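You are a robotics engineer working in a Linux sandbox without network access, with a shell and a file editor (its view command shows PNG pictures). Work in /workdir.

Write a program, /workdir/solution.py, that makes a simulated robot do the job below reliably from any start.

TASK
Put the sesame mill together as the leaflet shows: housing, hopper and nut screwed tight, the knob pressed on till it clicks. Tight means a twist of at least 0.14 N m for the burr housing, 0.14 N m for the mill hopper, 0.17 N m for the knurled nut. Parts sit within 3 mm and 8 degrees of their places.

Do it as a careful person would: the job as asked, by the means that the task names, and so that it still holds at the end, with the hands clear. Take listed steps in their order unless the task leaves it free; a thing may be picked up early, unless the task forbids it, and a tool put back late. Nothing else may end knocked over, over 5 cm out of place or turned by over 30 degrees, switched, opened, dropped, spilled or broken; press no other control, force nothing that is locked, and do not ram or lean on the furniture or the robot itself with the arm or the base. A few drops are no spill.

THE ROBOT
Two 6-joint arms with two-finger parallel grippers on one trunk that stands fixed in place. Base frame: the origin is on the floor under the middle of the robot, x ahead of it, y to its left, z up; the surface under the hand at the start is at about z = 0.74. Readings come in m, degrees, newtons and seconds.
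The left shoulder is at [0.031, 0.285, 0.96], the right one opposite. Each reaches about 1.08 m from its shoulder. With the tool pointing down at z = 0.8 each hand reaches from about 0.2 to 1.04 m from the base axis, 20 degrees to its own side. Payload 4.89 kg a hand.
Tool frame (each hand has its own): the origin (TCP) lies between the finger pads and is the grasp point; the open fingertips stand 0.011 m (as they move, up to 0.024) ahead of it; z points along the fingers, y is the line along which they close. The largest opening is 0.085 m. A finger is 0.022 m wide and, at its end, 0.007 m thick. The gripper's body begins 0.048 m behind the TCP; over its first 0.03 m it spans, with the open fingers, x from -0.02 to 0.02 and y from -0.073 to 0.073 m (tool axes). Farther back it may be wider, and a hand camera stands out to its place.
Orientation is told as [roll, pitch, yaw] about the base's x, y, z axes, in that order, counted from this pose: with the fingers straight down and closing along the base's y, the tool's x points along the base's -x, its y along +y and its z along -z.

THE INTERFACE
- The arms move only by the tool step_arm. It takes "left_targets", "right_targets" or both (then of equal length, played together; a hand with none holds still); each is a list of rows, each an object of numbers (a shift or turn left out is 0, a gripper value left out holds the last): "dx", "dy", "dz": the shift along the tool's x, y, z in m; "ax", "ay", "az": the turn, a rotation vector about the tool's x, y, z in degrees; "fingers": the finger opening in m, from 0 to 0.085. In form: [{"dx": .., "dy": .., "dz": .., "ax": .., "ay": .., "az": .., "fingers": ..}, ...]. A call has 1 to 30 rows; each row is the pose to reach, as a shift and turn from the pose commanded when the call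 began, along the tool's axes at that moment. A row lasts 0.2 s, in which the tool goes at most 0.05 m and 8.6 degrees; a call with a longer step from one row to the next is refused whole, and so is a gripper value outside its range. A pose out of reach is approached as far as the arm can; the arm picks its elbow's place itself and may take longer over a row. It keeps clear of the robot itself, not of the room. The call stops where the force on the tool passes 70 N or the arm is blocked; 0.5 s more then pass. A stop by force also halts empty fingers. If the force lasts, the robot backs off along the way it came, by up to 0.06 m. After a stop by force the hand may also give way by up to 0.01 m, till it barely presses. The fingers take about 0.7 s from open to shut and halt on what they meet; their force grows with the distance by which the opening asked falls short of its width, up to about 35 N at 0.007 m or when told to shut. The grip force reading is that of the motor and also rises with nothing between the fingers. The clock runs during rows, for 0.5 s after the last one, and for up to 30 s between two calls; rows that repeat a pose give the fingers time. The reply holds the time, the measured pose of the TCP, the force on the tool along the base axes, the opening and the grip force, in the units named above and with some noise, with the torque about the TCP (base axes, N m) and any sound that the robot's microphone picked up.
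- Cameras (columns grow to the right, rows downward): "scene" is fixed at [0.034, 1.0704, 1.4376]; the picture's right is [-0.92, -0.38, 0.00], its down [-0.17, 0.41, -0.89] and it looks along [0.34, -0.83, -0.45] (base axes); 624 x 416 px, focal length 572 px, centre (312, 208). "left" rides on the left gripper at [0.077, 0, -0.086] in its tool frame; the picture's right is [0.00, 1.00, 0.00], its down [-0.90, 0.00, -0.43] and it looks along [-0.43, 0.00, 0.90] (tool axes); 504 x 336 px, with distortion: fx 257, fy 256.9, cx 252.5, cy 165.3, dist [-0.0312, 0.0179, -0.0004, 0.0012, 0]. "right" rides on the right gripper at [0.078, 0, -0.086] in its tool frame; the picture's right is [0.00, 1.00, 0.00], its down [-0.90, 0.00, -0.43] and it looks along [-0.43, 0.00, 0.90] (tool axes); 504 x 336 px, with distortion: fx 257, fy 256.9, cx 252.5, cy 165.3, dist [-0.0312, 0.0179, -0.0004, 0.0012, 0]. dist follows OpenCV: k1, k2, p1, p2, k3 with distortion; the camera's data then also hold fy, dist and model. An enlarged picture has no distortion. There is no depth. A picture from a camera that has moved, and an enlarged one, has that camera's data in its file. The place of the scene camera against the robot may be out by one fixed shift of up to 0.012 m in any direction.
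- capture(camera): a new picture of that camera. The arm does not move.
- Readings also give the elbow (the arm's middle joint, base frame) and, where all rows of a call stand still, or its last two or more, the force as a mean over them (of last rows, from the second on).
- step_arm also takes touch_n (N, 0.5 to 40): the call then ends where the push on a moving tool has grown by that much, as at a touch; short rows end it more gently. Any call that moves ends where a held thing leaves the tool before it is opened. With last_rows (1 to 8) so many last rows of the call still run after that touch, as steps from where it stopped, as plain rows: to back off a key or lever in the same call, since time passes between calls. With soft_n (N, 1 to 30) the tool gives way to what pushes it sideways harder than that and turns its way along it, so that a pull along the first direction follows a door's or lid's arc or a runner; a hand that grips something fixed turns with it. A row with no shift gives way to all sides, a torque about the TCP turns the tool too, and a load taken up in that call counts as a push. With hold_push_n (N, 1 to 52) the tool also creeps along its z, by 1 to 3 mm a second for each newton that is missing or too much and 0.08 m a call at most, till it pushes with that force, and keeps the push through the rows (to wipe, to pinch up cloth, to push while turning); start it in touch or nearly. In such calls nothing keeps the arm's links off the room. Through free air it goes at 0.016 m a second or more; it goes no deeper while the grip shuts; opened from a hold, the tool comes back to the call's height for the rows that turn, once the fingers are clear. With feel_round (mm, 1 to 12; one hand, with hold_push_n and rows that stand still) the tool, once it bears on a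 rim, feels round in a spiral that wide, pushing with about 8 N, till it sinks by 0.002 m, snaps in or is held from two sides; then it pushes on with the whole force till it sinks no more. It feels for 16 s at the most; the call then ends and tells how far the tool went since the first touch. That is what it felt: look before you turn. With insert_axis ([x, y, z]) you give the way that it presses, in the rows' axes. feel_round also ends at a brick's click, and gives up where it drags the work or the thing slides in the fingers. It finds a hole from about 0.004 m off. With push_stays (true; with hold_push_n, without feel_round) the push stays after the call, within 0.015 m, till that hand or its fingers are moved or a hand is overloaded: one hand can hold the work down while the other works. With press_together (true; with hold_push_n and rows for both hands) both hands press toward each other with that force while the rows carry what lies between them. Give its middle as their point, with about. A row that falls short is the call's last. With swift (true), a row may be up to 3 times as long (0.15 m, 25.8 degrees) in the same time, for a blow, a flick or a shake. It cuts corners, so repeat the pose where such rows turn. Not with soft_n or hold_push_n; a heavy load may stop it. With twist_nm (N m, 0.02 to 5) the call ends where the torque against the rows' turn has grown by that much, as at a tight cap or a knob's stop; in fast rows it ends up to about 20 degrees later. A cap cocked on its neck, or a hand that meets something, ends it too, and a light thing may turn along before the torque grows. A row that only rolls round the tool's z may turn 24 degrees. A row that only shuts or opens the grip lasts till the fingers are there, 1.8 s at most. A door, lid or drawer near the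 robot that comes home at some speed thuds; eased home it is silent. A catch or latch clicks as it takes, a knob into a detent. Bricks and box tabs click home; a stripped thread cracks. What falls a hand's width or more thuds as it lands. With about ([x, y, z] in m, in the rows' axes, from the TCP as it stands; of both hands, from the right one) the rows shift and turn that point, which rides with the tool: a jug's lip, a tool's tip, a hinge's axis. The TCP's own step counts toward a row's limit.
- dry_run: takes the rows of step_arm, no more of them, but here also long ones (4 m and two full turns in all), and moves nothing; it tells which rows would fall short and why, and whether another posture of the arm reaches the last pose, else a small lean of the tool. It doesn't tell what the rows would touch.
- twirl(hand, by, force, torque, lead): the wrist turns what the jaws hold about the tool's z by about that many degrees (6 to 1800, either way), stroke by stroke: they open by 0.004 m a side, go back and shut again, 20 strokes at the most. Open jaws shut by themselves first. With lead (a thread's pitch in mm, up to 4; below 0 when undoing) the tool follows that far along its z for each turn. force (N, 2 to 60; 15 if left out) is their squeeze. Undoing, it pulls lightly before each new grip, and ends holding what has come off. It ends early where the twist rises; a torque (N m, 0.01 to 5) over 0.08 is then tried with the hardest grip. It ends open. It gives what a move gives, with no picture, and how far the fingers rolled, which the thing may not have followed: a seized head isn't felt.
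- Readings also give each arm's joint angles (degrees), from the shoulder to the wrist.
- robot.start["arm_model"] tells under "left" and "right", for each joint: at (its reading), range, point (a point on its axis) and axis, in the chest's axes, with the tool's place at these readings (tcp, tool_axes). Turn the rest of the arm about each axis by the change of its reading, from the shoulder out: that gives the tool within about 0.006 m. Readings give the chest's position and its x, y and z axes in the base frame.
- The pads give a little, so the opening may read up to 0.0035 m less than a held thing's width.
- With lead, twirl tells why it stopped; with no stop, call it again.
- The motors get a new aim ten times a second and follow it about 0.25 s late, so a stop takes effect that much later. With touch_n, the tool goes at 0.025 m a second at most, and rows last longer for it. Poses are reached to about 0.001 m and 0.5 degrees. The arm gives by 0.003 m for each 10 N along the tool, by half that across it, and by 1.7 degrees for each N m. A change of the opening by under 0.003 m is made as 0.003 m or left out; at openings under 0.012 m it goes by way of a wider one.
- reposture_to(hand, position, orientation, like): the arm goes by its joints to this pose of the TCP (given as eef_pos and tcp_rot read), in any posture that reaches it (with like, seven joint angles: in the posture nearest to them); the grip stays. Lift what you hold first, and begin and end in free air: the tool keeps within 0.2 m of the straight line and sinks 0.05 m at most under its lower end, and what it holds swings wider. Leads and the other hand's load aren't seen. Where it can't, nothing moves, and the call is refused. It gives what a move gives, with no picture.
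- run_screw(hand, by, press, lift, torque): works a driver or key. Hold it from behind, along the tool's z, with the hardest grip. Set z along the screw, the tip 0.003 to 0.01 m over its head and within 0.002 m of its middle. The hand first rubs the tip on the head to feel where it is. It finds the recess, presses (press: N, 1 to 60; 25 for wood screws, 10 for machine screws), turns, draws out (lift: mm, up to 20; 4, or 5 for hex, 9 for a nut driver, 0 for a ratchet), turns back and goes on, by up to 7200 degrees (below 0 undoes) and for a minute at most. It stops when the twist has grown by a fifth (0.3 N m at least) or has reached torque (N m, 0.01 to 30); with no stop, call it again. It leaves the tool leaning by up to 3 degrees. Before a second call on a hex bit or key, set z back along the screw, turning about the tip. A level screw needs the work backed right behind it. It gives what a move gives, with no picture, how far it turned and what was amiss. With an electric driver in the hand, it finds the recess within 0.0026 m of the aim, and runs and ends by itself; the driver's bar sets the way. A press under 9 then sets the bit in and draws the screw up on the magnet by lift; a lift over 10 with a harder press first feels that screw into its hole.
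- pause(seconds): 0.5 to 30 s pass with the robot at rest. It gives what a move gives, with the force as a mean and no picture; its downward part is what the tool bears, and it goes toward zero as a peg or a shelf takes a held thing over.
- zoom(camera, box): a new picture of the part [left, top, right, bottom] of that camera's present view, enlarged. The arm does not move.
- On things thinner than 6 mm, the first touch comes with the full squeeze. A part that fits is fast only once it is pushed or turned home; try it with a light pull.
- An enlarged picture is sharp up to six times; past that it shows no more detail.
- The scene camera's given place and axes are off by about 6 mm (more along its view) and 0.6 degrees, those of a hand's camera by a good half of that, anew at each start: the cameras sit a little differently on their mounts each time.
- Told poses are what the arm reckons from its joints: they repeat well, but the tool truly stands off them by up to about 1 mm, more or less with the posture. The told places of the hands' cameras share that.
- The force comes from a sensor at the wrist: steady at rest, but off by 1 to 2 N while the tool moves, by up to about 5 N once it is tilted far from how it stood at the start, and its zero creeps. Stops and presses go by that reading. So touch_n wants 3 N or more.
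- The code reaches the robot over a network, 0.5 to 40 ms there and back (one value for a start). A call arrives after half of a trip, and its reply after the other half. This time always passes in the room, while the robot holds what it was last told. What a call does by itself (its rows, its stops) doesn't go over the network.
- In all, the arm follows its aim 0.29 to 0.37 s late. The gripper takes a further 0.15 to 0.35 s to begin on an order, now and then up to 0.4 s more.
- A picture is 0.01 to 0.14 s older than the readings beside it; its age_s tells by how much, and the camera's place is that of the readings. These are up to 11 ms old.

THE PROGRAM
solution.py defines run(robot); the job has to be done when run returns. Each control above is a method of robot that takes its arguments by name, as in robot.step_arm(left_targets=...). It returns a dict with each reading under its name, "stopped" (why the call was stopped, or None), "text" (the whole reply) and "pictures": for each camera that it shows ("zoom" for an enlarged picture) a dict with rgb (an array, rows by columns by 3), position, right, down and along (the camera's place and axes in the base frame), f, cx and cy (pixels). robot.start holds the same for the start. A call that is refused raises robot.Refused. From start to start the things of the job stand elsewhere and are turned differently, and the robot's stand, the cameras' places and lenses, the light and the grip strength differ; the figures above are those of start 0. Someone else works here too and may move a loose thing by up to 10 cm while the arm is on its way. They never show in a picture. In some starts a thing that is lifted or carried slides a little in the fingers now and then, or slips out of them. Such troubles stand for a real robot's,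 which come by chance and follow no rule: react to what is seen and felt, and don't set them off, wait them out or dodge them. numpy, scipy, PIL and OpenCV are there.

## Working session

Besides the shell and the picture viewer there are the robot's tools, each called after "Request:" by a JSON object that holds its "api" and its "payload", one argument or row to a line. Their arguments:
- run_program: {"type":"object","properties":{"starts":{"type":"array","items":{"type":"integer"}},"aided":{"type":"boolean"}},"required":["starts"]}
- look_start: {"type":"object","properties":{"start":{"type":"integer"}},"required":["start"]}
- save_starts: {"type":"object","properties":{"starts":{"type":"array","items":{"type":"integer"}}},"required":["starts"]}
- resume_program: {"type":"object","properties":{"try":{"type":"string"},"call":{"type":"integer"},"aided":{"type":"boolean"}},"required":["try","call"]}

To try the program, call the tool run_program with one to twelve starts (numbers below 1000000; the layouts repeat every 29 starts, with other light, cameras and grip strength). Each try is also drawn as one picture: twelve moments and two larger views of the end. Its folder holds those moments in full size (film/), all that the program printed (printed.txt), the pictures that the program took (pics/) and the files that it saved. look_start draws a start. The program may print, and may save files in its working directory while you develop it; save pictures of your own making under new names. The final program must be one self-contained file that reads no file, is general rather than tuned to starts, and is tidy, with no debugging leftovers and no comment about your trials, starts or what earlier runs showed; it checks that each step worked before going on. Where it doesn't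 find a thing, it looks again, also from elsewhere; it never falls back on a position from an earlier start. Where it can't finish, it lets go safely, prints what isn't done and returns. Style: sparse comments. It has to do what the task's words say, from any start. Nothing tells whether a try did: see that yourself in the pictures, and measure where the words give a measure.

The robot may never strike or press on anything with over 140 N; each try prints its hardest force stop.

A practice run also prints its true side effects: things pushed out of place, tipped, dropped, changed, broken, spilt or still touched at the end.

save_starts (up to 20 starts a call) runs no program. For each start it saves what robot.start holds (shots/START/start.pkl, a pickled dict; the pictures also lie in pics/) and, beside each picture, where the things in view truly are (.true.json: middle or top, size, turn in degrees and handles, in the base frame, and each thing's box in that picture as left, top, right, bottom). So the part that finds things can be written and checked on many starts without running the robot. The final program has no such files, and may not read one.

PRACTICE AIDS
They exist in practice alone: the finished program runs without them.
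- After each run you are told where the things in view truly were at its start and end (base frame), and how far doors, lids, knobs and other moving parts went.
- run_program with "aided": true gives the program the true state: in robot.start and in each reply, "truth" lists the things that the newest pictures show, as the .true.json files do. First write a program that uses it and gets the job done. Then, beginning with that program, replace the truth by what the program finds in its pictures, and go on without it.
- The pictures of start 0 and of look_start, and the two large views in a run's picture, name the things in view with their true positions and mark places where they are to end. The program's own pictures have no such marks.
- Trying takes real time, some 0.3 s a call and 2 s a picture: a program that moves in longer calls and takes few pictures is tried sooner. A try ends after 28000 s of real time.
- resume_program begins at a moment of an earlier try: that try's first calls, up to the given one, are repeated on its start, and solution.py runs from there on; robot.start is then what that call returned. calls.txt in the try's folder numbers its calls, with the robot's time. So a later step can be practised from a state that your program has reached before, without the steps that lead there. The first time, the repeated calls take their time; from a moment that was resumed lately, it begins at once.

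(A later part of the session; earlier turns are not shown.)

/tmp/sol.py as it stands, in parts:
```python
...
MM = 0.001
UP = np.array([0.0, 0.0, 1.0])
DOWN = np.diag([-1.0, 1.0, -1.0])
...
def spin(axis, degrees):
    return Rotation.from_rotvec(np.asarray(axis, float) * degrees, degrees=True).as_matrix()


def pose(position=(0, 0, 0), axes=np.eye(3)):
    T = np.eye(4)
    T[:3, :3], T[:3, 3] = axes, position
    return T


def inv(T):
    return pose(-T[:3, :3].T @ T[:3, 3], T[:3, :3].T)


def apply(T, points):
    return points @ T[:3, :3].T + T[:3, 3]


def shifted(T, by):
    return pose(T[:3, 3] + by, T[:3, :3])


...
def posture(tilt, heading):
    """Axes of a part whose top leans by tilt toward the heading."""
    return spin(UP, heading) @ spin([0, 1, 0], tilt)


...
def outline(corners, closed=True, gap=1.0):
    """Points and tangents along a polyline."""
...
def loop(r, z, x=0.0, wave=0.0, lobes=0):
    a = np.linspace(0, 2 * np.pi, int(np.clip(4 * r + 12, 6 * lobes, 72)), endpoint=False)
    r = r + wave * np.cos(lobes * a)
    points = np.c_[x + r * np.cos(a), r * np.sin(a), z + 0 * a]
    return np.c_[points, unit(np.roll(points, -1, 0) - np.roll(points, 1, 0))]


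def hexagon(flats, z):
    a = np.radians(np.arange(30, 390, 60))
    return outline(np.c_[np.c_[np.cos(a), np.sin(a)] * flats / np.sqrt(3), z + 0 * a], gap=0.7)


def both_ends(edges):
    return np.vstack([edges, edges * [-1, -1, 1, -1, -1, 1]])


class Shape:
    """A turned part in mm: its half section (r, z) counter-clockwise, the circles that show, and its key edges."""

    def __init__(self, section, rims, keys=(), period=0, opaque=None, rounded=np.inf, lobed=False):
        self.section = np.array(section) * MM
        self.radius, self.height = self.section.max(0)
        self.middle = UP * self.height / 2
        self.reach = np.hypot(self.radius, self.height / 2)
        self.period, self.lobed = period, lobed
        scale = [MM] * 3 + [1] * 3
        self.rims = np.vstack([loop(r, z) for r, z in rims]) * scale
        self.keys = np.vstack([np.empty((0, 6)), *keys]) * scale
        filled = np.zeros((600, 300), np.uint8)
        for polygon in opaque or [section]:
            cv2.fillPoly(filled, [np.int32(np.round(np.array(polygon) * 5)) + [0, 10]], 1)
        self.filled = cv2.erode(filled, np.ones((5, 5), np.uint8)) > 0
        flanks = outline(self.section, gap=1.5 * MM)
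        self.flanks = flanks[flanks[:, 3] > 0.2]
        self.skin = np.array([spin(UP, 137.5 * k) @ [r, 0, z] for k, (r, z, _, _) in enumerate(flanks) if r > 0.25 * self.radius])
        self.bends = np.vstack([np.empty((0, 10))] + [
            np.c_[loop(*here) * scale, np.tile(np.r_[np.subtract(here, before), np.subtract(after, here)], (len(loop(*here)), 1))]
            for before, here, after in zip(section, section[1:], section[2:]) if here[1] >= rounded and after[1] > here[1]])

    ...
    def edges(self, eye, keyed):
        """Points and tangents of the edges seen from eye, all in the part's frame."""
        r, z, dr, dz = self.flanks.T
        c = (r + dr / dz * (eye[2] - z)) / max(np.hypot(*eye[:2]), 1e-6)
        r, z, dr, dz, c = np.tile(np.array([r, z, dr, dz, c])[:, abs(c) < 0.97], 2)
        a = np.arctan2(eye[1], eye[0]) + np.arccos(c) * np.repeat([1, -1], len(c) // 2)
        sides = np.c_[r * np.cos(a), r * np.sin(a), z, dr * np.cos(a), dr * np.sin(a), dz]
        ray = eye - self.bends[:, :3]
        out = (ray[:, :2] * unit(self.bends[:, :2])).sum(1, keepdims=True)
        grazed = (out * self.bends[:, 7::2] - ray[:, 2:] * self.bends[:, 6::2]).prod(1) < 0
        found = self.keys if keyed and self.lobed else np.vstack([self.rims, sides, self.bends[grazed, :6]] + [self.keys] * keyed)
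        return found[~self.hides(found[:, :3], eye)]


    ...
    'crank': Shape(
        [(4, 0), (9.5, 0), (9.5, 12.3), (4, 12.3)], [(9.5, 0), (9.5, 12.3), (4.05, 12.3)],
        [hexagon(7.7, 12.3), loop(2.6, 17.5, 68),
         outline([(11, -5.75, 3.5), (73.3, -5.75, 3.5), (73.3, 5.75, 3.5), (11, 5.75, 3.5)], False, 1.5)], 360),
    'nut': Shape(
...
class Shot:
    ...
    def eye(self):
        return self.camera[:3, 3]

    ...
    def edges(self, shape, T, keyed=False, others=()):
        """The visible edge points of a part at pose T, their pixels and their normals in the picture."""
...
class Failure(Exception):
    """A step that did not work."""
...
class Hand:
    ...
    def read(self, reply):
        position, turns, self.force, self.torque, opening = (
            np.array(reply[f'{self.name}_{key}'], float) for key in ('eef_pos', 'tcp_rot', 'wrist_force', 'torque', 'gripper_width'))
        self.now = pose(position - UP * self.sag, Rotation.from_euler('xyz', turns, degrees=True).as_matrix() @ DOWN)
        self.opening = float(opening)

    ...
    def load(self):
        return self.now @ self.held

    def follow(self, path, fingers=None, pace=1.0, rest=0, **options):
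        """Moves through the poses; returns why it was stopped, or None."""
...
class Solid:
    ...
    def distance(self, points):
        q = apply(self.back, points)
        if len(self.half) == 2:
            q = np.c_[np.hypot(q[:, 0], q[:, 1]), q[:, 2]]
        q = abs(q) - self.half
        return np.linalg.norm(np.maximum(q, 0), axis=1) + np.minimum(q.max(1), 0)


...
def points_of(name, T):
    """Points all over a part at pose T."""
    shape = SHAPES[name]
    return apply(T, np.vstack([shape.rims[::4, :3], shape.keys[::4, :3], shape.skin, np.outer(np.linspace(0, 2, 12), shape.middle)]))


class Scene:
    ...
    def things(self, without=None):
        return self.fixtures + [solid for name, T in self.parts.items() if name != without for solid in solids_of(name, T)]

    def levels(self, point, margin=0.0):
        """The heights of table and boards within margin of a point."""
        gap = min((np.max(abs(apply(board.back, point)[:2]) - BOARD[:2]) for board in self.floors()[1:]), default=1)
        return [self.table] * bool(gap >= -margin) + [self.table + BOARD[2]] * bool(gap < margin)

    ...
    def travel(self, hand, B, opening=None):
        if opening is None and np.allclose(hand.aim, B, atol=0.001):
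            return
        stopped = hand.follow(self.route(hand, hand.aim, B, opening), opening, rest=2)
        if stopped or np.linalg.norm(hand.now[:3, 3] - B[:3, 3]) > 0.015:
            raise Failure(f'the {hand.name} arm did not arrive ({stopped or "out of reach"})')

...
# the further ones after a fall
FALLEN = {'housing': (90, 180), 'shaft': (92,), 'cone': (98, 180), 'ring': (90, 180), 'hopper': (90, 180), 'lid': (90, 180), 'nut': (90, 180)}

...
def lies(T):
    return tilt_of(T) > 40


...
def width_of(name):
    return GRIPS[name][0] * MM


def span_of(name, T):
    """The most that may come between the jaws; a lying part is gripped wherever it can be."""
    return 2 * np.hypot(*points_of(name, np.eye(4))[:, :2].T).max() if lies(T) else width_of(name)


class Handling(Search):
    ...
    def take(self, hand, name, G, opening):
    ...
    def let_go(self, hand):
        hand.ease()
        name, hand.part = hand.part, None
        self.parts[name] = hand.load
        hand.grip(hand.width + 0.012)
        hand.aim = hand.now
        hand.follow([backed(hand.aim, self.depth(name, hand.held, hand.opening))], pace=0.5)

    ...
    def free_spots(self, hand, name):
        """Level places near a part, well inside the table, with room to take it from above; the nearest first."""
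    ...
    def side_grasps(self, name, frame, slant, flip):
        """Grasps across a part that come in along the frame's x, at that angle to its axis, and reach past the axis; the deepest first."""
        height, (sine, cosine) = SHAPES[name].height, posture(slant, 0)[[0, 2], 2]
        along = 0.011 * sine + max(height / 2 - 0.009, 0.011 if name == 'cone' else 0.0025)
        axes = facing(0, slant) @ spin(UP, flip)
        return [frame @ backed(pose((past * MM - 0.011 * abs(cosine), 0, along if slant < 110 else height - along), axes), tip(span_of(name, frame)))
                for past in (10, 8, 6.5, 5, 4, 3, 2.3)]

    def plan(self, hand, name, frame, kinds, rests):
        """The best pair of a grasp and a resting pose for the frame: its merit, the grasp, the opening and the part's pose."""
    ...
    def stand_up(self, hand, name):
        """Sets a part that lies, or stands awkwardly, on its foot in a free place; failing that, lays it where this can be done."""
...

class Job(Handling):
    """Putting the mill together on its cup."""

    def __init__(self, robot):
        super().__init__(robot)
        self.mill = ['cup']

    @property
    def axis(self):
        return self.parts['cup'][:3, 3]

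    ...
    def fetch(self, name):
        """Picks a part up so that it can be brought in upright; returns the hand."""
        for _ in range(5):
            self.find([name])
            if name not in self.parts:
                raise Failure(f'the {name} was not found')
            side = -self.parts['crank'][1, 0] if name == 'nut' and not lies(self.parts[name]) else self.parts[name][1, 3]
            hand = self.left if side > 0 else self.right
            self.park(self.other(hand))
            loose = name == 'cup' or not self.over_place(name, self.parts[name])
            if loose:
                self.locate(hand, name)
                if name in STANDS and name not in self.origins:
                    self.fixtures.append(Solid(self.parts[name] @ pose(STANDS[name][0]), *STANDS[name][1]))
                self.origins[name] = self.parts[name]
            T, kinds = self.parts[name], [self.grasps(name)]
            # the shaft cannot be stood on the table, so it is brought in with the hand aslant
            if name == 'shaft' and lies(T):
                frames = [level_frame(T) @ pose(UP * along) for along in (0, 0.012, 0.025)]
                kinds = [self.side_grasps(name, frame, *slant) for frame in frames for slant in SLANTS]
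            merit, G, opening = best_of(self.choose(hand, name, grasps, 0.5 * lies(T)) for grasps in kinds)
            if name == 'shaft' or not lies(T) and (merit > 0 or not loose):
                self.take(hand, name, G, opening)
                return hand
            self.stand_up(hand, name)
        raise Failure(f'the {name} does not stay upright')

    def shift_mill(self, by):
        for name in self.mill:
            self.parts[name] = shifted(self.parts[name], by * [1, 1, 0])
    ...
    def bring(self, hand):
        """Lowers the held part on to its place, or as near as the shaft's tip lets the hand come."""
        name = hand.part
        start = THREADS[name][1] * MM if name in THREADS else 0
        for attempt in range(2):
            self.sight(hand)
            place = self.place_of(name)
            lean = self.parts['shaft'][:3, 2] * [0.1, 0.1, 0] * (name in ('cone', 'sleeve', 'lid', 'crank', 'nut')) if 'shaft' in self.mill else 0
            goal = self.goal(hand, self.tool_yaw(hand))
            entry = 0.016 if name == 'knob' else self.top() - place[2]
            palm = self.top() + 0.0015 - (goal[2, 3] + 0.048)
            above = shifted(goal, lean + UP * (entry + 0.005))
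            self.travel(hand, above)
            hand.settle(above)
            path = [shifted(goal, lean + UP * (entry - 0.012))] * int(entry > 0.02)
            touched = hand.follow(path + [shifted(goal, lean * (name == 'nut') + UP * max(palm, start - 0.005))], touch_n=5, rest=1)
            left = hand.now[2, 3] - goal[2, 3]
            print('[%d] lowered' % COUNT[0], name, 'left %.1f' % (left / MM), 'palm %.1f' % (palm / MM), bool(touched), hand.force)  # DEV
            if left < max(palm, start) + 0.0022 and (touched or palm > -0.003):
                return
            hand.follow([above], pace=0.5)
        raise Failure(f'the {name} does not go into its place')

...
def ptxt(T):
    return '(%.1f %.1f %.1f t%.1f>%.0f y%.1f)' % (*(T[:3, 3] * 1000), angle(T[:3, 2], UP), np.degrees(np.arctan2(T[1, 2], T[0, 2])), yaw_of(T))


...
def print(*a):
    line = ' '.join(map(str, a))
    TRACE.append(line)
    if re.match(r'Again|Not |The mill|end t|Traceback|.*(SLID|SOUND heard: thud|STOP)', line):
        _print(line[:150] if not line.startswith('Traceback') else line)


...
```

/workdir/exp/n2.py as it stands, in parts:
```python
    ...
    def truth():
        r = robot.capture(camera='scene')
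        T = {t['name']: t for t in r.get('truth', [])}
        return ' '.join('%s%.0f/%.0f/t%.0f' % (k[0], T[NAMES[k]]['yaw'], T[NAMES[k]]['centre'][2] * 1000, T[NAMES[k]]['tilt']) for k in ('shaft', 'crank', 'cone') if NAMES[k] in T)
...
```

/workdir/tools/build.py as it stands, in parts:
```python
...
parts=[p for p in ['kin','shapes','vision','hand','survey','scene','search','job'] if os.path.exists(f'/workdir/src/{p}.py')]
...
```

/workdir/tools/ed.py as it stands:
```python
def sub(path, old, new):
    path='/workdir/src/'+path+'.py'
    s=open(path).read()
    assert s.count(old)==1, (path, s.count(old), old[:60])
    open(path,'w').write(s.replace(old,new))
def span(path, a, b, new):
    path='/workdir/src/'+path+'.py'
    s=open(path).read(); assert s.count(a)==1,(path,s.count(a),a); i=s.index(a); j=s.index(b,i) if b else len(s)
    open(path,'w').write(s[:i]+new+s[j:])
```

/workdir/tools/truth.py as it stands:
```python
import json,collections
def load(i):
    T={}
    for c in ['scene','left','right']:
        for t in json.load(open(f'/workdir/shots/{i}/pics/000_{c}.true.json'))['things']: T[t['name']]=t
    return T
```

View /tmp/m.png

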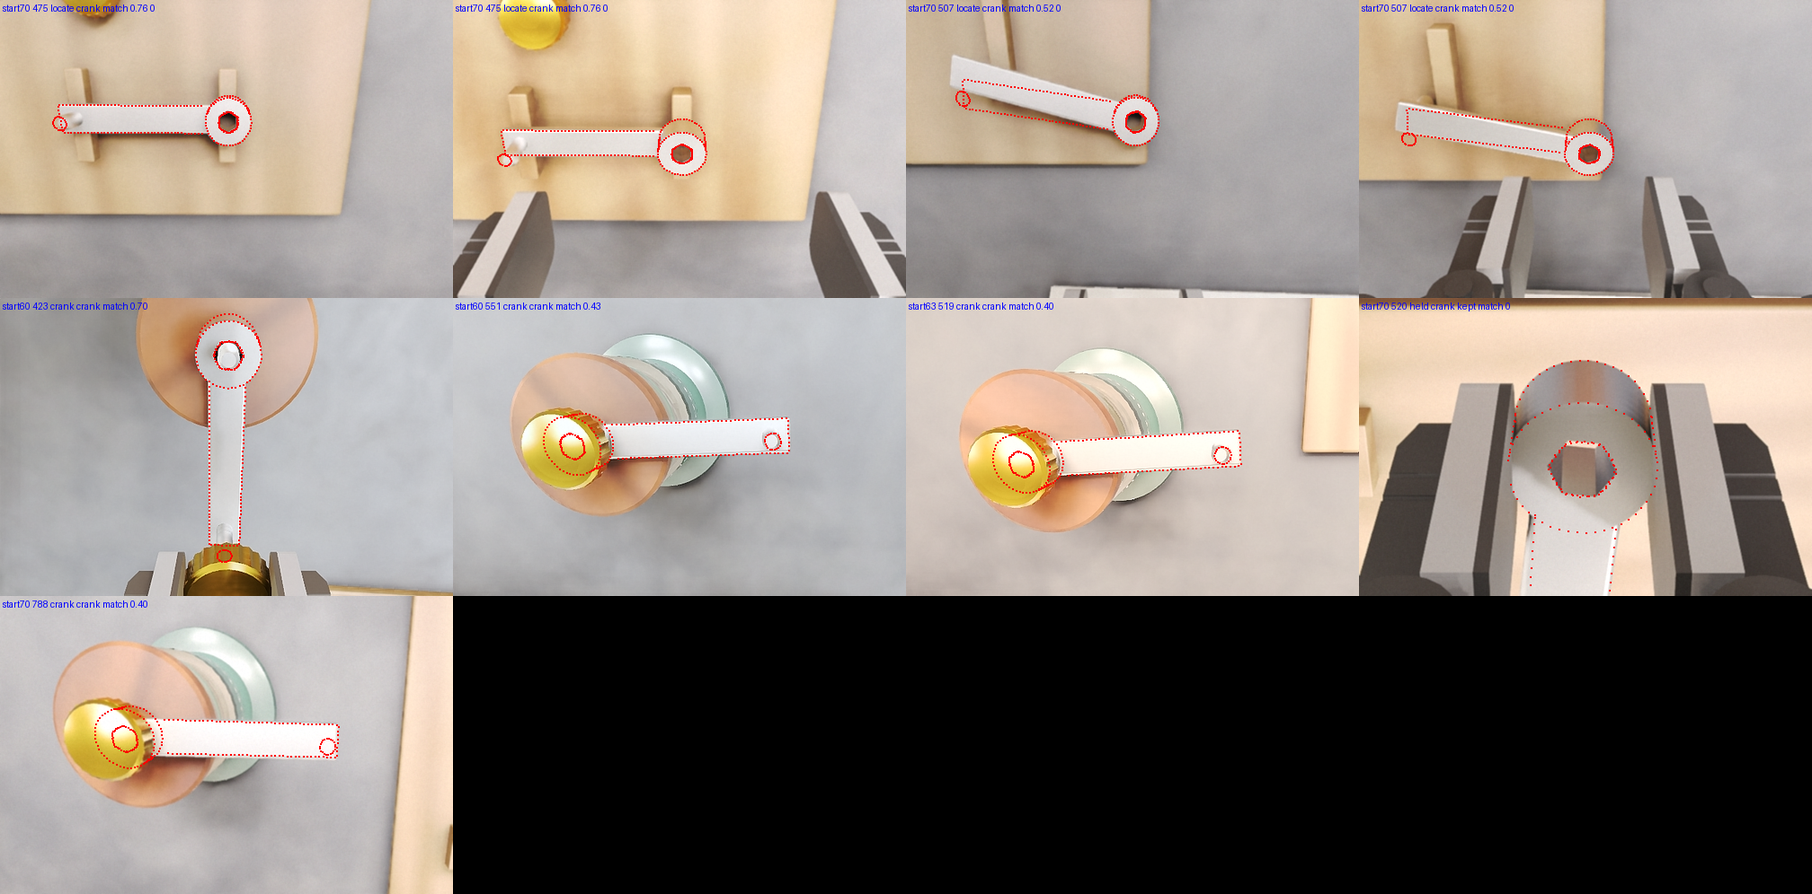

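```bash
cd /workdir && python -c "
exec(open('tools/truth.py').read())
print(load(12)['mill crank'])" && cat > /tmp/e.py <<'EOF'
exec(open('/workdir/tools/ed.py').read())
sub('shapes', '''    """A turned part in mm: its half section (r, z) counter-clockwise, the circles that show, and its key edges."""

    def __init__(self, section, rims, keys=(), period=0, opaque=None, rounded=np.inf, lobed=False):''',
'''    """A turned part in mm: its half section (r, z) counter-clockwise, the circles that show, and its key edges from above and below."""

    def __init__(self, section, rims, keys=(), period=0, under=None, opaque=None, rounded=np.inf, lobed=False):''')
sub('shapes', '''        self.keys = np.vstack([np.empty((0, 6)), *keys]) * scale
''', '''        self.keys, self.under = (np.vstack([np.empty((0, 6)), *edges]) * scale for edges in (keys, under or keys))
''')
sub('shapes', '''        found = self.keys if keyed and self.lobed else np.vstack([self.rims, sides, self.bends[grazed, :6]] + [self.keys] * keyed)
''', '''        keys = self.keys if eye[2] > 0 else self.under
        found = keys if keyed and self.lobed else np.vstack([self.rims, sides, self.bends[grazed, :6]] + [keys] * keyed)
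''')
sub('shapes', '''[(9.5, 0), (9.5, 12.3), (4.05, 12.3)],
        [hexagon(7.7, 12.3), loop(2.6, 17.5, 68),
         outline([(11, -5.75, 3.5), (73.3, -5.75, 3.5), (73.3, 5.75, 3.5), (11, 5.75, 3.5)], False, 1.5)], 360),''',
'''[(9.5, 0), (9.5, 12.3), (4.05, 12.3), (4.05, 0)],
        [hexagon(7.7, 12.3), loop(2.6, 17.5, 68), crank_arm(3.5)], 360, [hexagon(7.7, 0), crank_arm(0)]),''')
sub('shapes', '''def both_ends(edges):''', '''def crank_arm(z):
    return outline([(11, -5.75, z), (73.3, -5.75, z), (73.3, 5.75, z), (11, 5.75, z)], False, 1.5)


def both_ends(edges):''')
sub('search', "'nut': (90, 180)}", "'nut': (90, 180),\n          'crank': (184,)}")
sub('job', "if lies(T) else width_of(name)\n", "if lies(T) and name != 'crank' else width_of(name)\n")
sub('job', "for past in (10, 8, 6.5, 5, 4, 3, 2.3)]", "for past in (12, 9.5, 8, 6.5, 5, 4, 3, 2.3)]")
sub('job', '''

class Job(Handling):''', '''
    def turn_crank_over(self, hand):
        """Swings the crank over by its hub till the arm hangs down, then draws it back so that the table lifts the arm level."""
        T, steep = self.parts['crank'], pose(UP * 0.018, posture(70, 0))
        places = [pose(spot, spin(UP, yaw)) for spot in self.free_spots(hand, 'crank')[:12] for yaw in range(0, 360, 30)]
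        places = [F for F in places if len(self.levels(apply(F, np.array([0.04, 0, 0])), 0.045)) == 1
                  and min(solid.distance(points_of('crank', F)).min() for solid in self.things('crank')) > 0.02]
        kinds = [self.side_grasps('crank', T, slant, flip) for slant in (122, 128) for flip in (0, 180)]
        merit, G, opening, rest = self.plan(hand, 'crank', T, kinds, [F @ steep for F in places])
        if merit < -6:
            raise Failure('the crank cannot be reached')
        level, end = rest @ inv(steep), rest @ inv(T) @ G
        print('turn over', merit, ptxt(G @ pose(axes=DOWN)), ptxt(level), ptxt(end @ pose(axes=DOWN)))  # DEV
        way = [shifted(end, level[:3, :3] @ [ahead, 0, up] * MM) for ahead, up in ((62, 66), (58, 52), (36, 42), (16, 27), (0, 0))]
        self.take(hand, 'crank', G, opening)
        self.travel(hand, way[0])
        hand.follow(way[1:], pace=0.15, rest=1)
        hand.held = inv(hand.now) @ level
        self.let_go(hand)


class Job(Handling):''')
sub('job', '''                return hand
            self.stand_up(hand, name)
''', '''                return hand
            if name == 'crank' and lies(T):
                self.turn_crank_over(hand)
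            else:
                self.stand_up(hand, name)
''')
sub('job', "UP * max(palm, start - 0.005))]", "UP * max(palm, start - 0.008))]")
EOF
python /tmp/e.py && python tools/build.py --out /tmp/sol.py && cat tools/relocate.py && python tools/relocate.py "crank" 1 039_start70 037_start37 039_start60 2>&1 | cut -c1-200
```

```text
{'name': 'mill crank', 'centre': [0.493, -0.35, 0.768], 'size': [0.082, 0.019, 0.018], 'yaw': -90.0, 'tilt': 0, 'foot_top_z': [0.759, 0.777], 'box': [208, 31, 274, 48]}
"""replays locate on logged pictures"""
import sys, pickle, glob, re, time, os
args=sys.argv[1:]; sys.argv=['x']
os.environ.setdefault('SOL','/tmp/sol.py')
exec(open('/workdir/tools/mock.py').read().split("class Mock")[0])
exec(open('/workdir/tools/dbg.py').read())
def mk(d):
    s=Shot.__new__(Shot); s.__dict__.update(d); s.cache={}; return s
pat,upset=args[0],int(args[1]); ims=[]
G['note']=lambda tag,name,shots,T,text='',quiet=False:(res.append((T,text)))
for run in args[2:]:
  for d in sorted(glob.glob('/workdir/runs/'+run+'*')):
    st=sorted(glob.glob(d+'/state_pre_housing.pkl'))
    if not st: continue
    st=pickle.load(open(st[0],'rb'))['job']
    for n,tag,name,shots,T,text in pickle.load(open(d+'/log.pkl','rb')):
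        if tag!='locate' or not re.search(pat,name): continue
        job=Search.__new__(Search); job.__dict__.update(st); job.parts={k:v for k,v in st['parts'].items() if k in ORDER[ORDER.index(name):]} if name in ORDER else {}
        job.parts[name]=shifted(T,np.array([0.002,-0.002,0])); job.upset={name} if upset else set()
        job.travel=lambda *a:None; job.view_from_above=lambda *a:None
        S=[mk(s) for s in shots]; it=iter(S)
        class H: shoot=staticmethod(lambda *a:next(it))
        res=[]; t=time.time()
        try: job.locate(H,name); ok='ok'
        except Failure: ok='FAIL'
        print(d[14:],n,name,'was',ptxt(T),text[6:15],'now',ptxt(res[0][0]),res[0][1][6:15],ok,'%.1fs'%(time.time()-t),flush=True)
        ims+=[overlay(s,[(SHAPES[name],res[0][0])],'%s %d'%(d[14:],n)) for s in S]
grid(ims[:24],4,s=0.7)
039_start70 475 crank was 492.9 -318.4 759.4 tilt 0.0 yaw -90.4 0.76 0.74 now 492.9 -318.4 759.4 tilt 0.0 yaw -90.4 0.76 0.72 ok 1.8s
039_start70 507 crank was 521.8 -264.6 750.6 tilt 0.0 yaw -98.2 0.52 0.51 now 522.0 -264.5 762.3 tilt 172.6 yaw -105.7 0.78 0.70 ok 2.0s
037_start37 344 crank was 869.5 -196.4 759.7 tilt 0.0 yaw -94.4 0.73 0.72 now 869.5 -196.4 759.7 tilt 0.0 yaw -94.4 0.72 0.71 ok 1.6s
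037_start37 381 crank was 869.8 -190.7 760.0 tilt 0.0 yaw -94.9 0.72 0.72 now 870.8 -189.0 760.2 tilt 9.3 yaw -91.6 0.56 0.63 ok 1.6s
037_start37 419 crank was 860.7 -149.1 751.8 tilt 10.6 yaw -81.3 0.76 0.69 now 860.9 -146.9 763.1 tilt 172.8 yaw -82.2 0.82 0.49 ok 2.1s
039_start60 327 crank was 634.1 -173.5 759.3 tilt 0.0 yaw -80.2 0.75 0.78 now 634.1 -173.5 759.3 tilt 0.0 yaw -80.2 0.75 0.76 ok 2.0s
```

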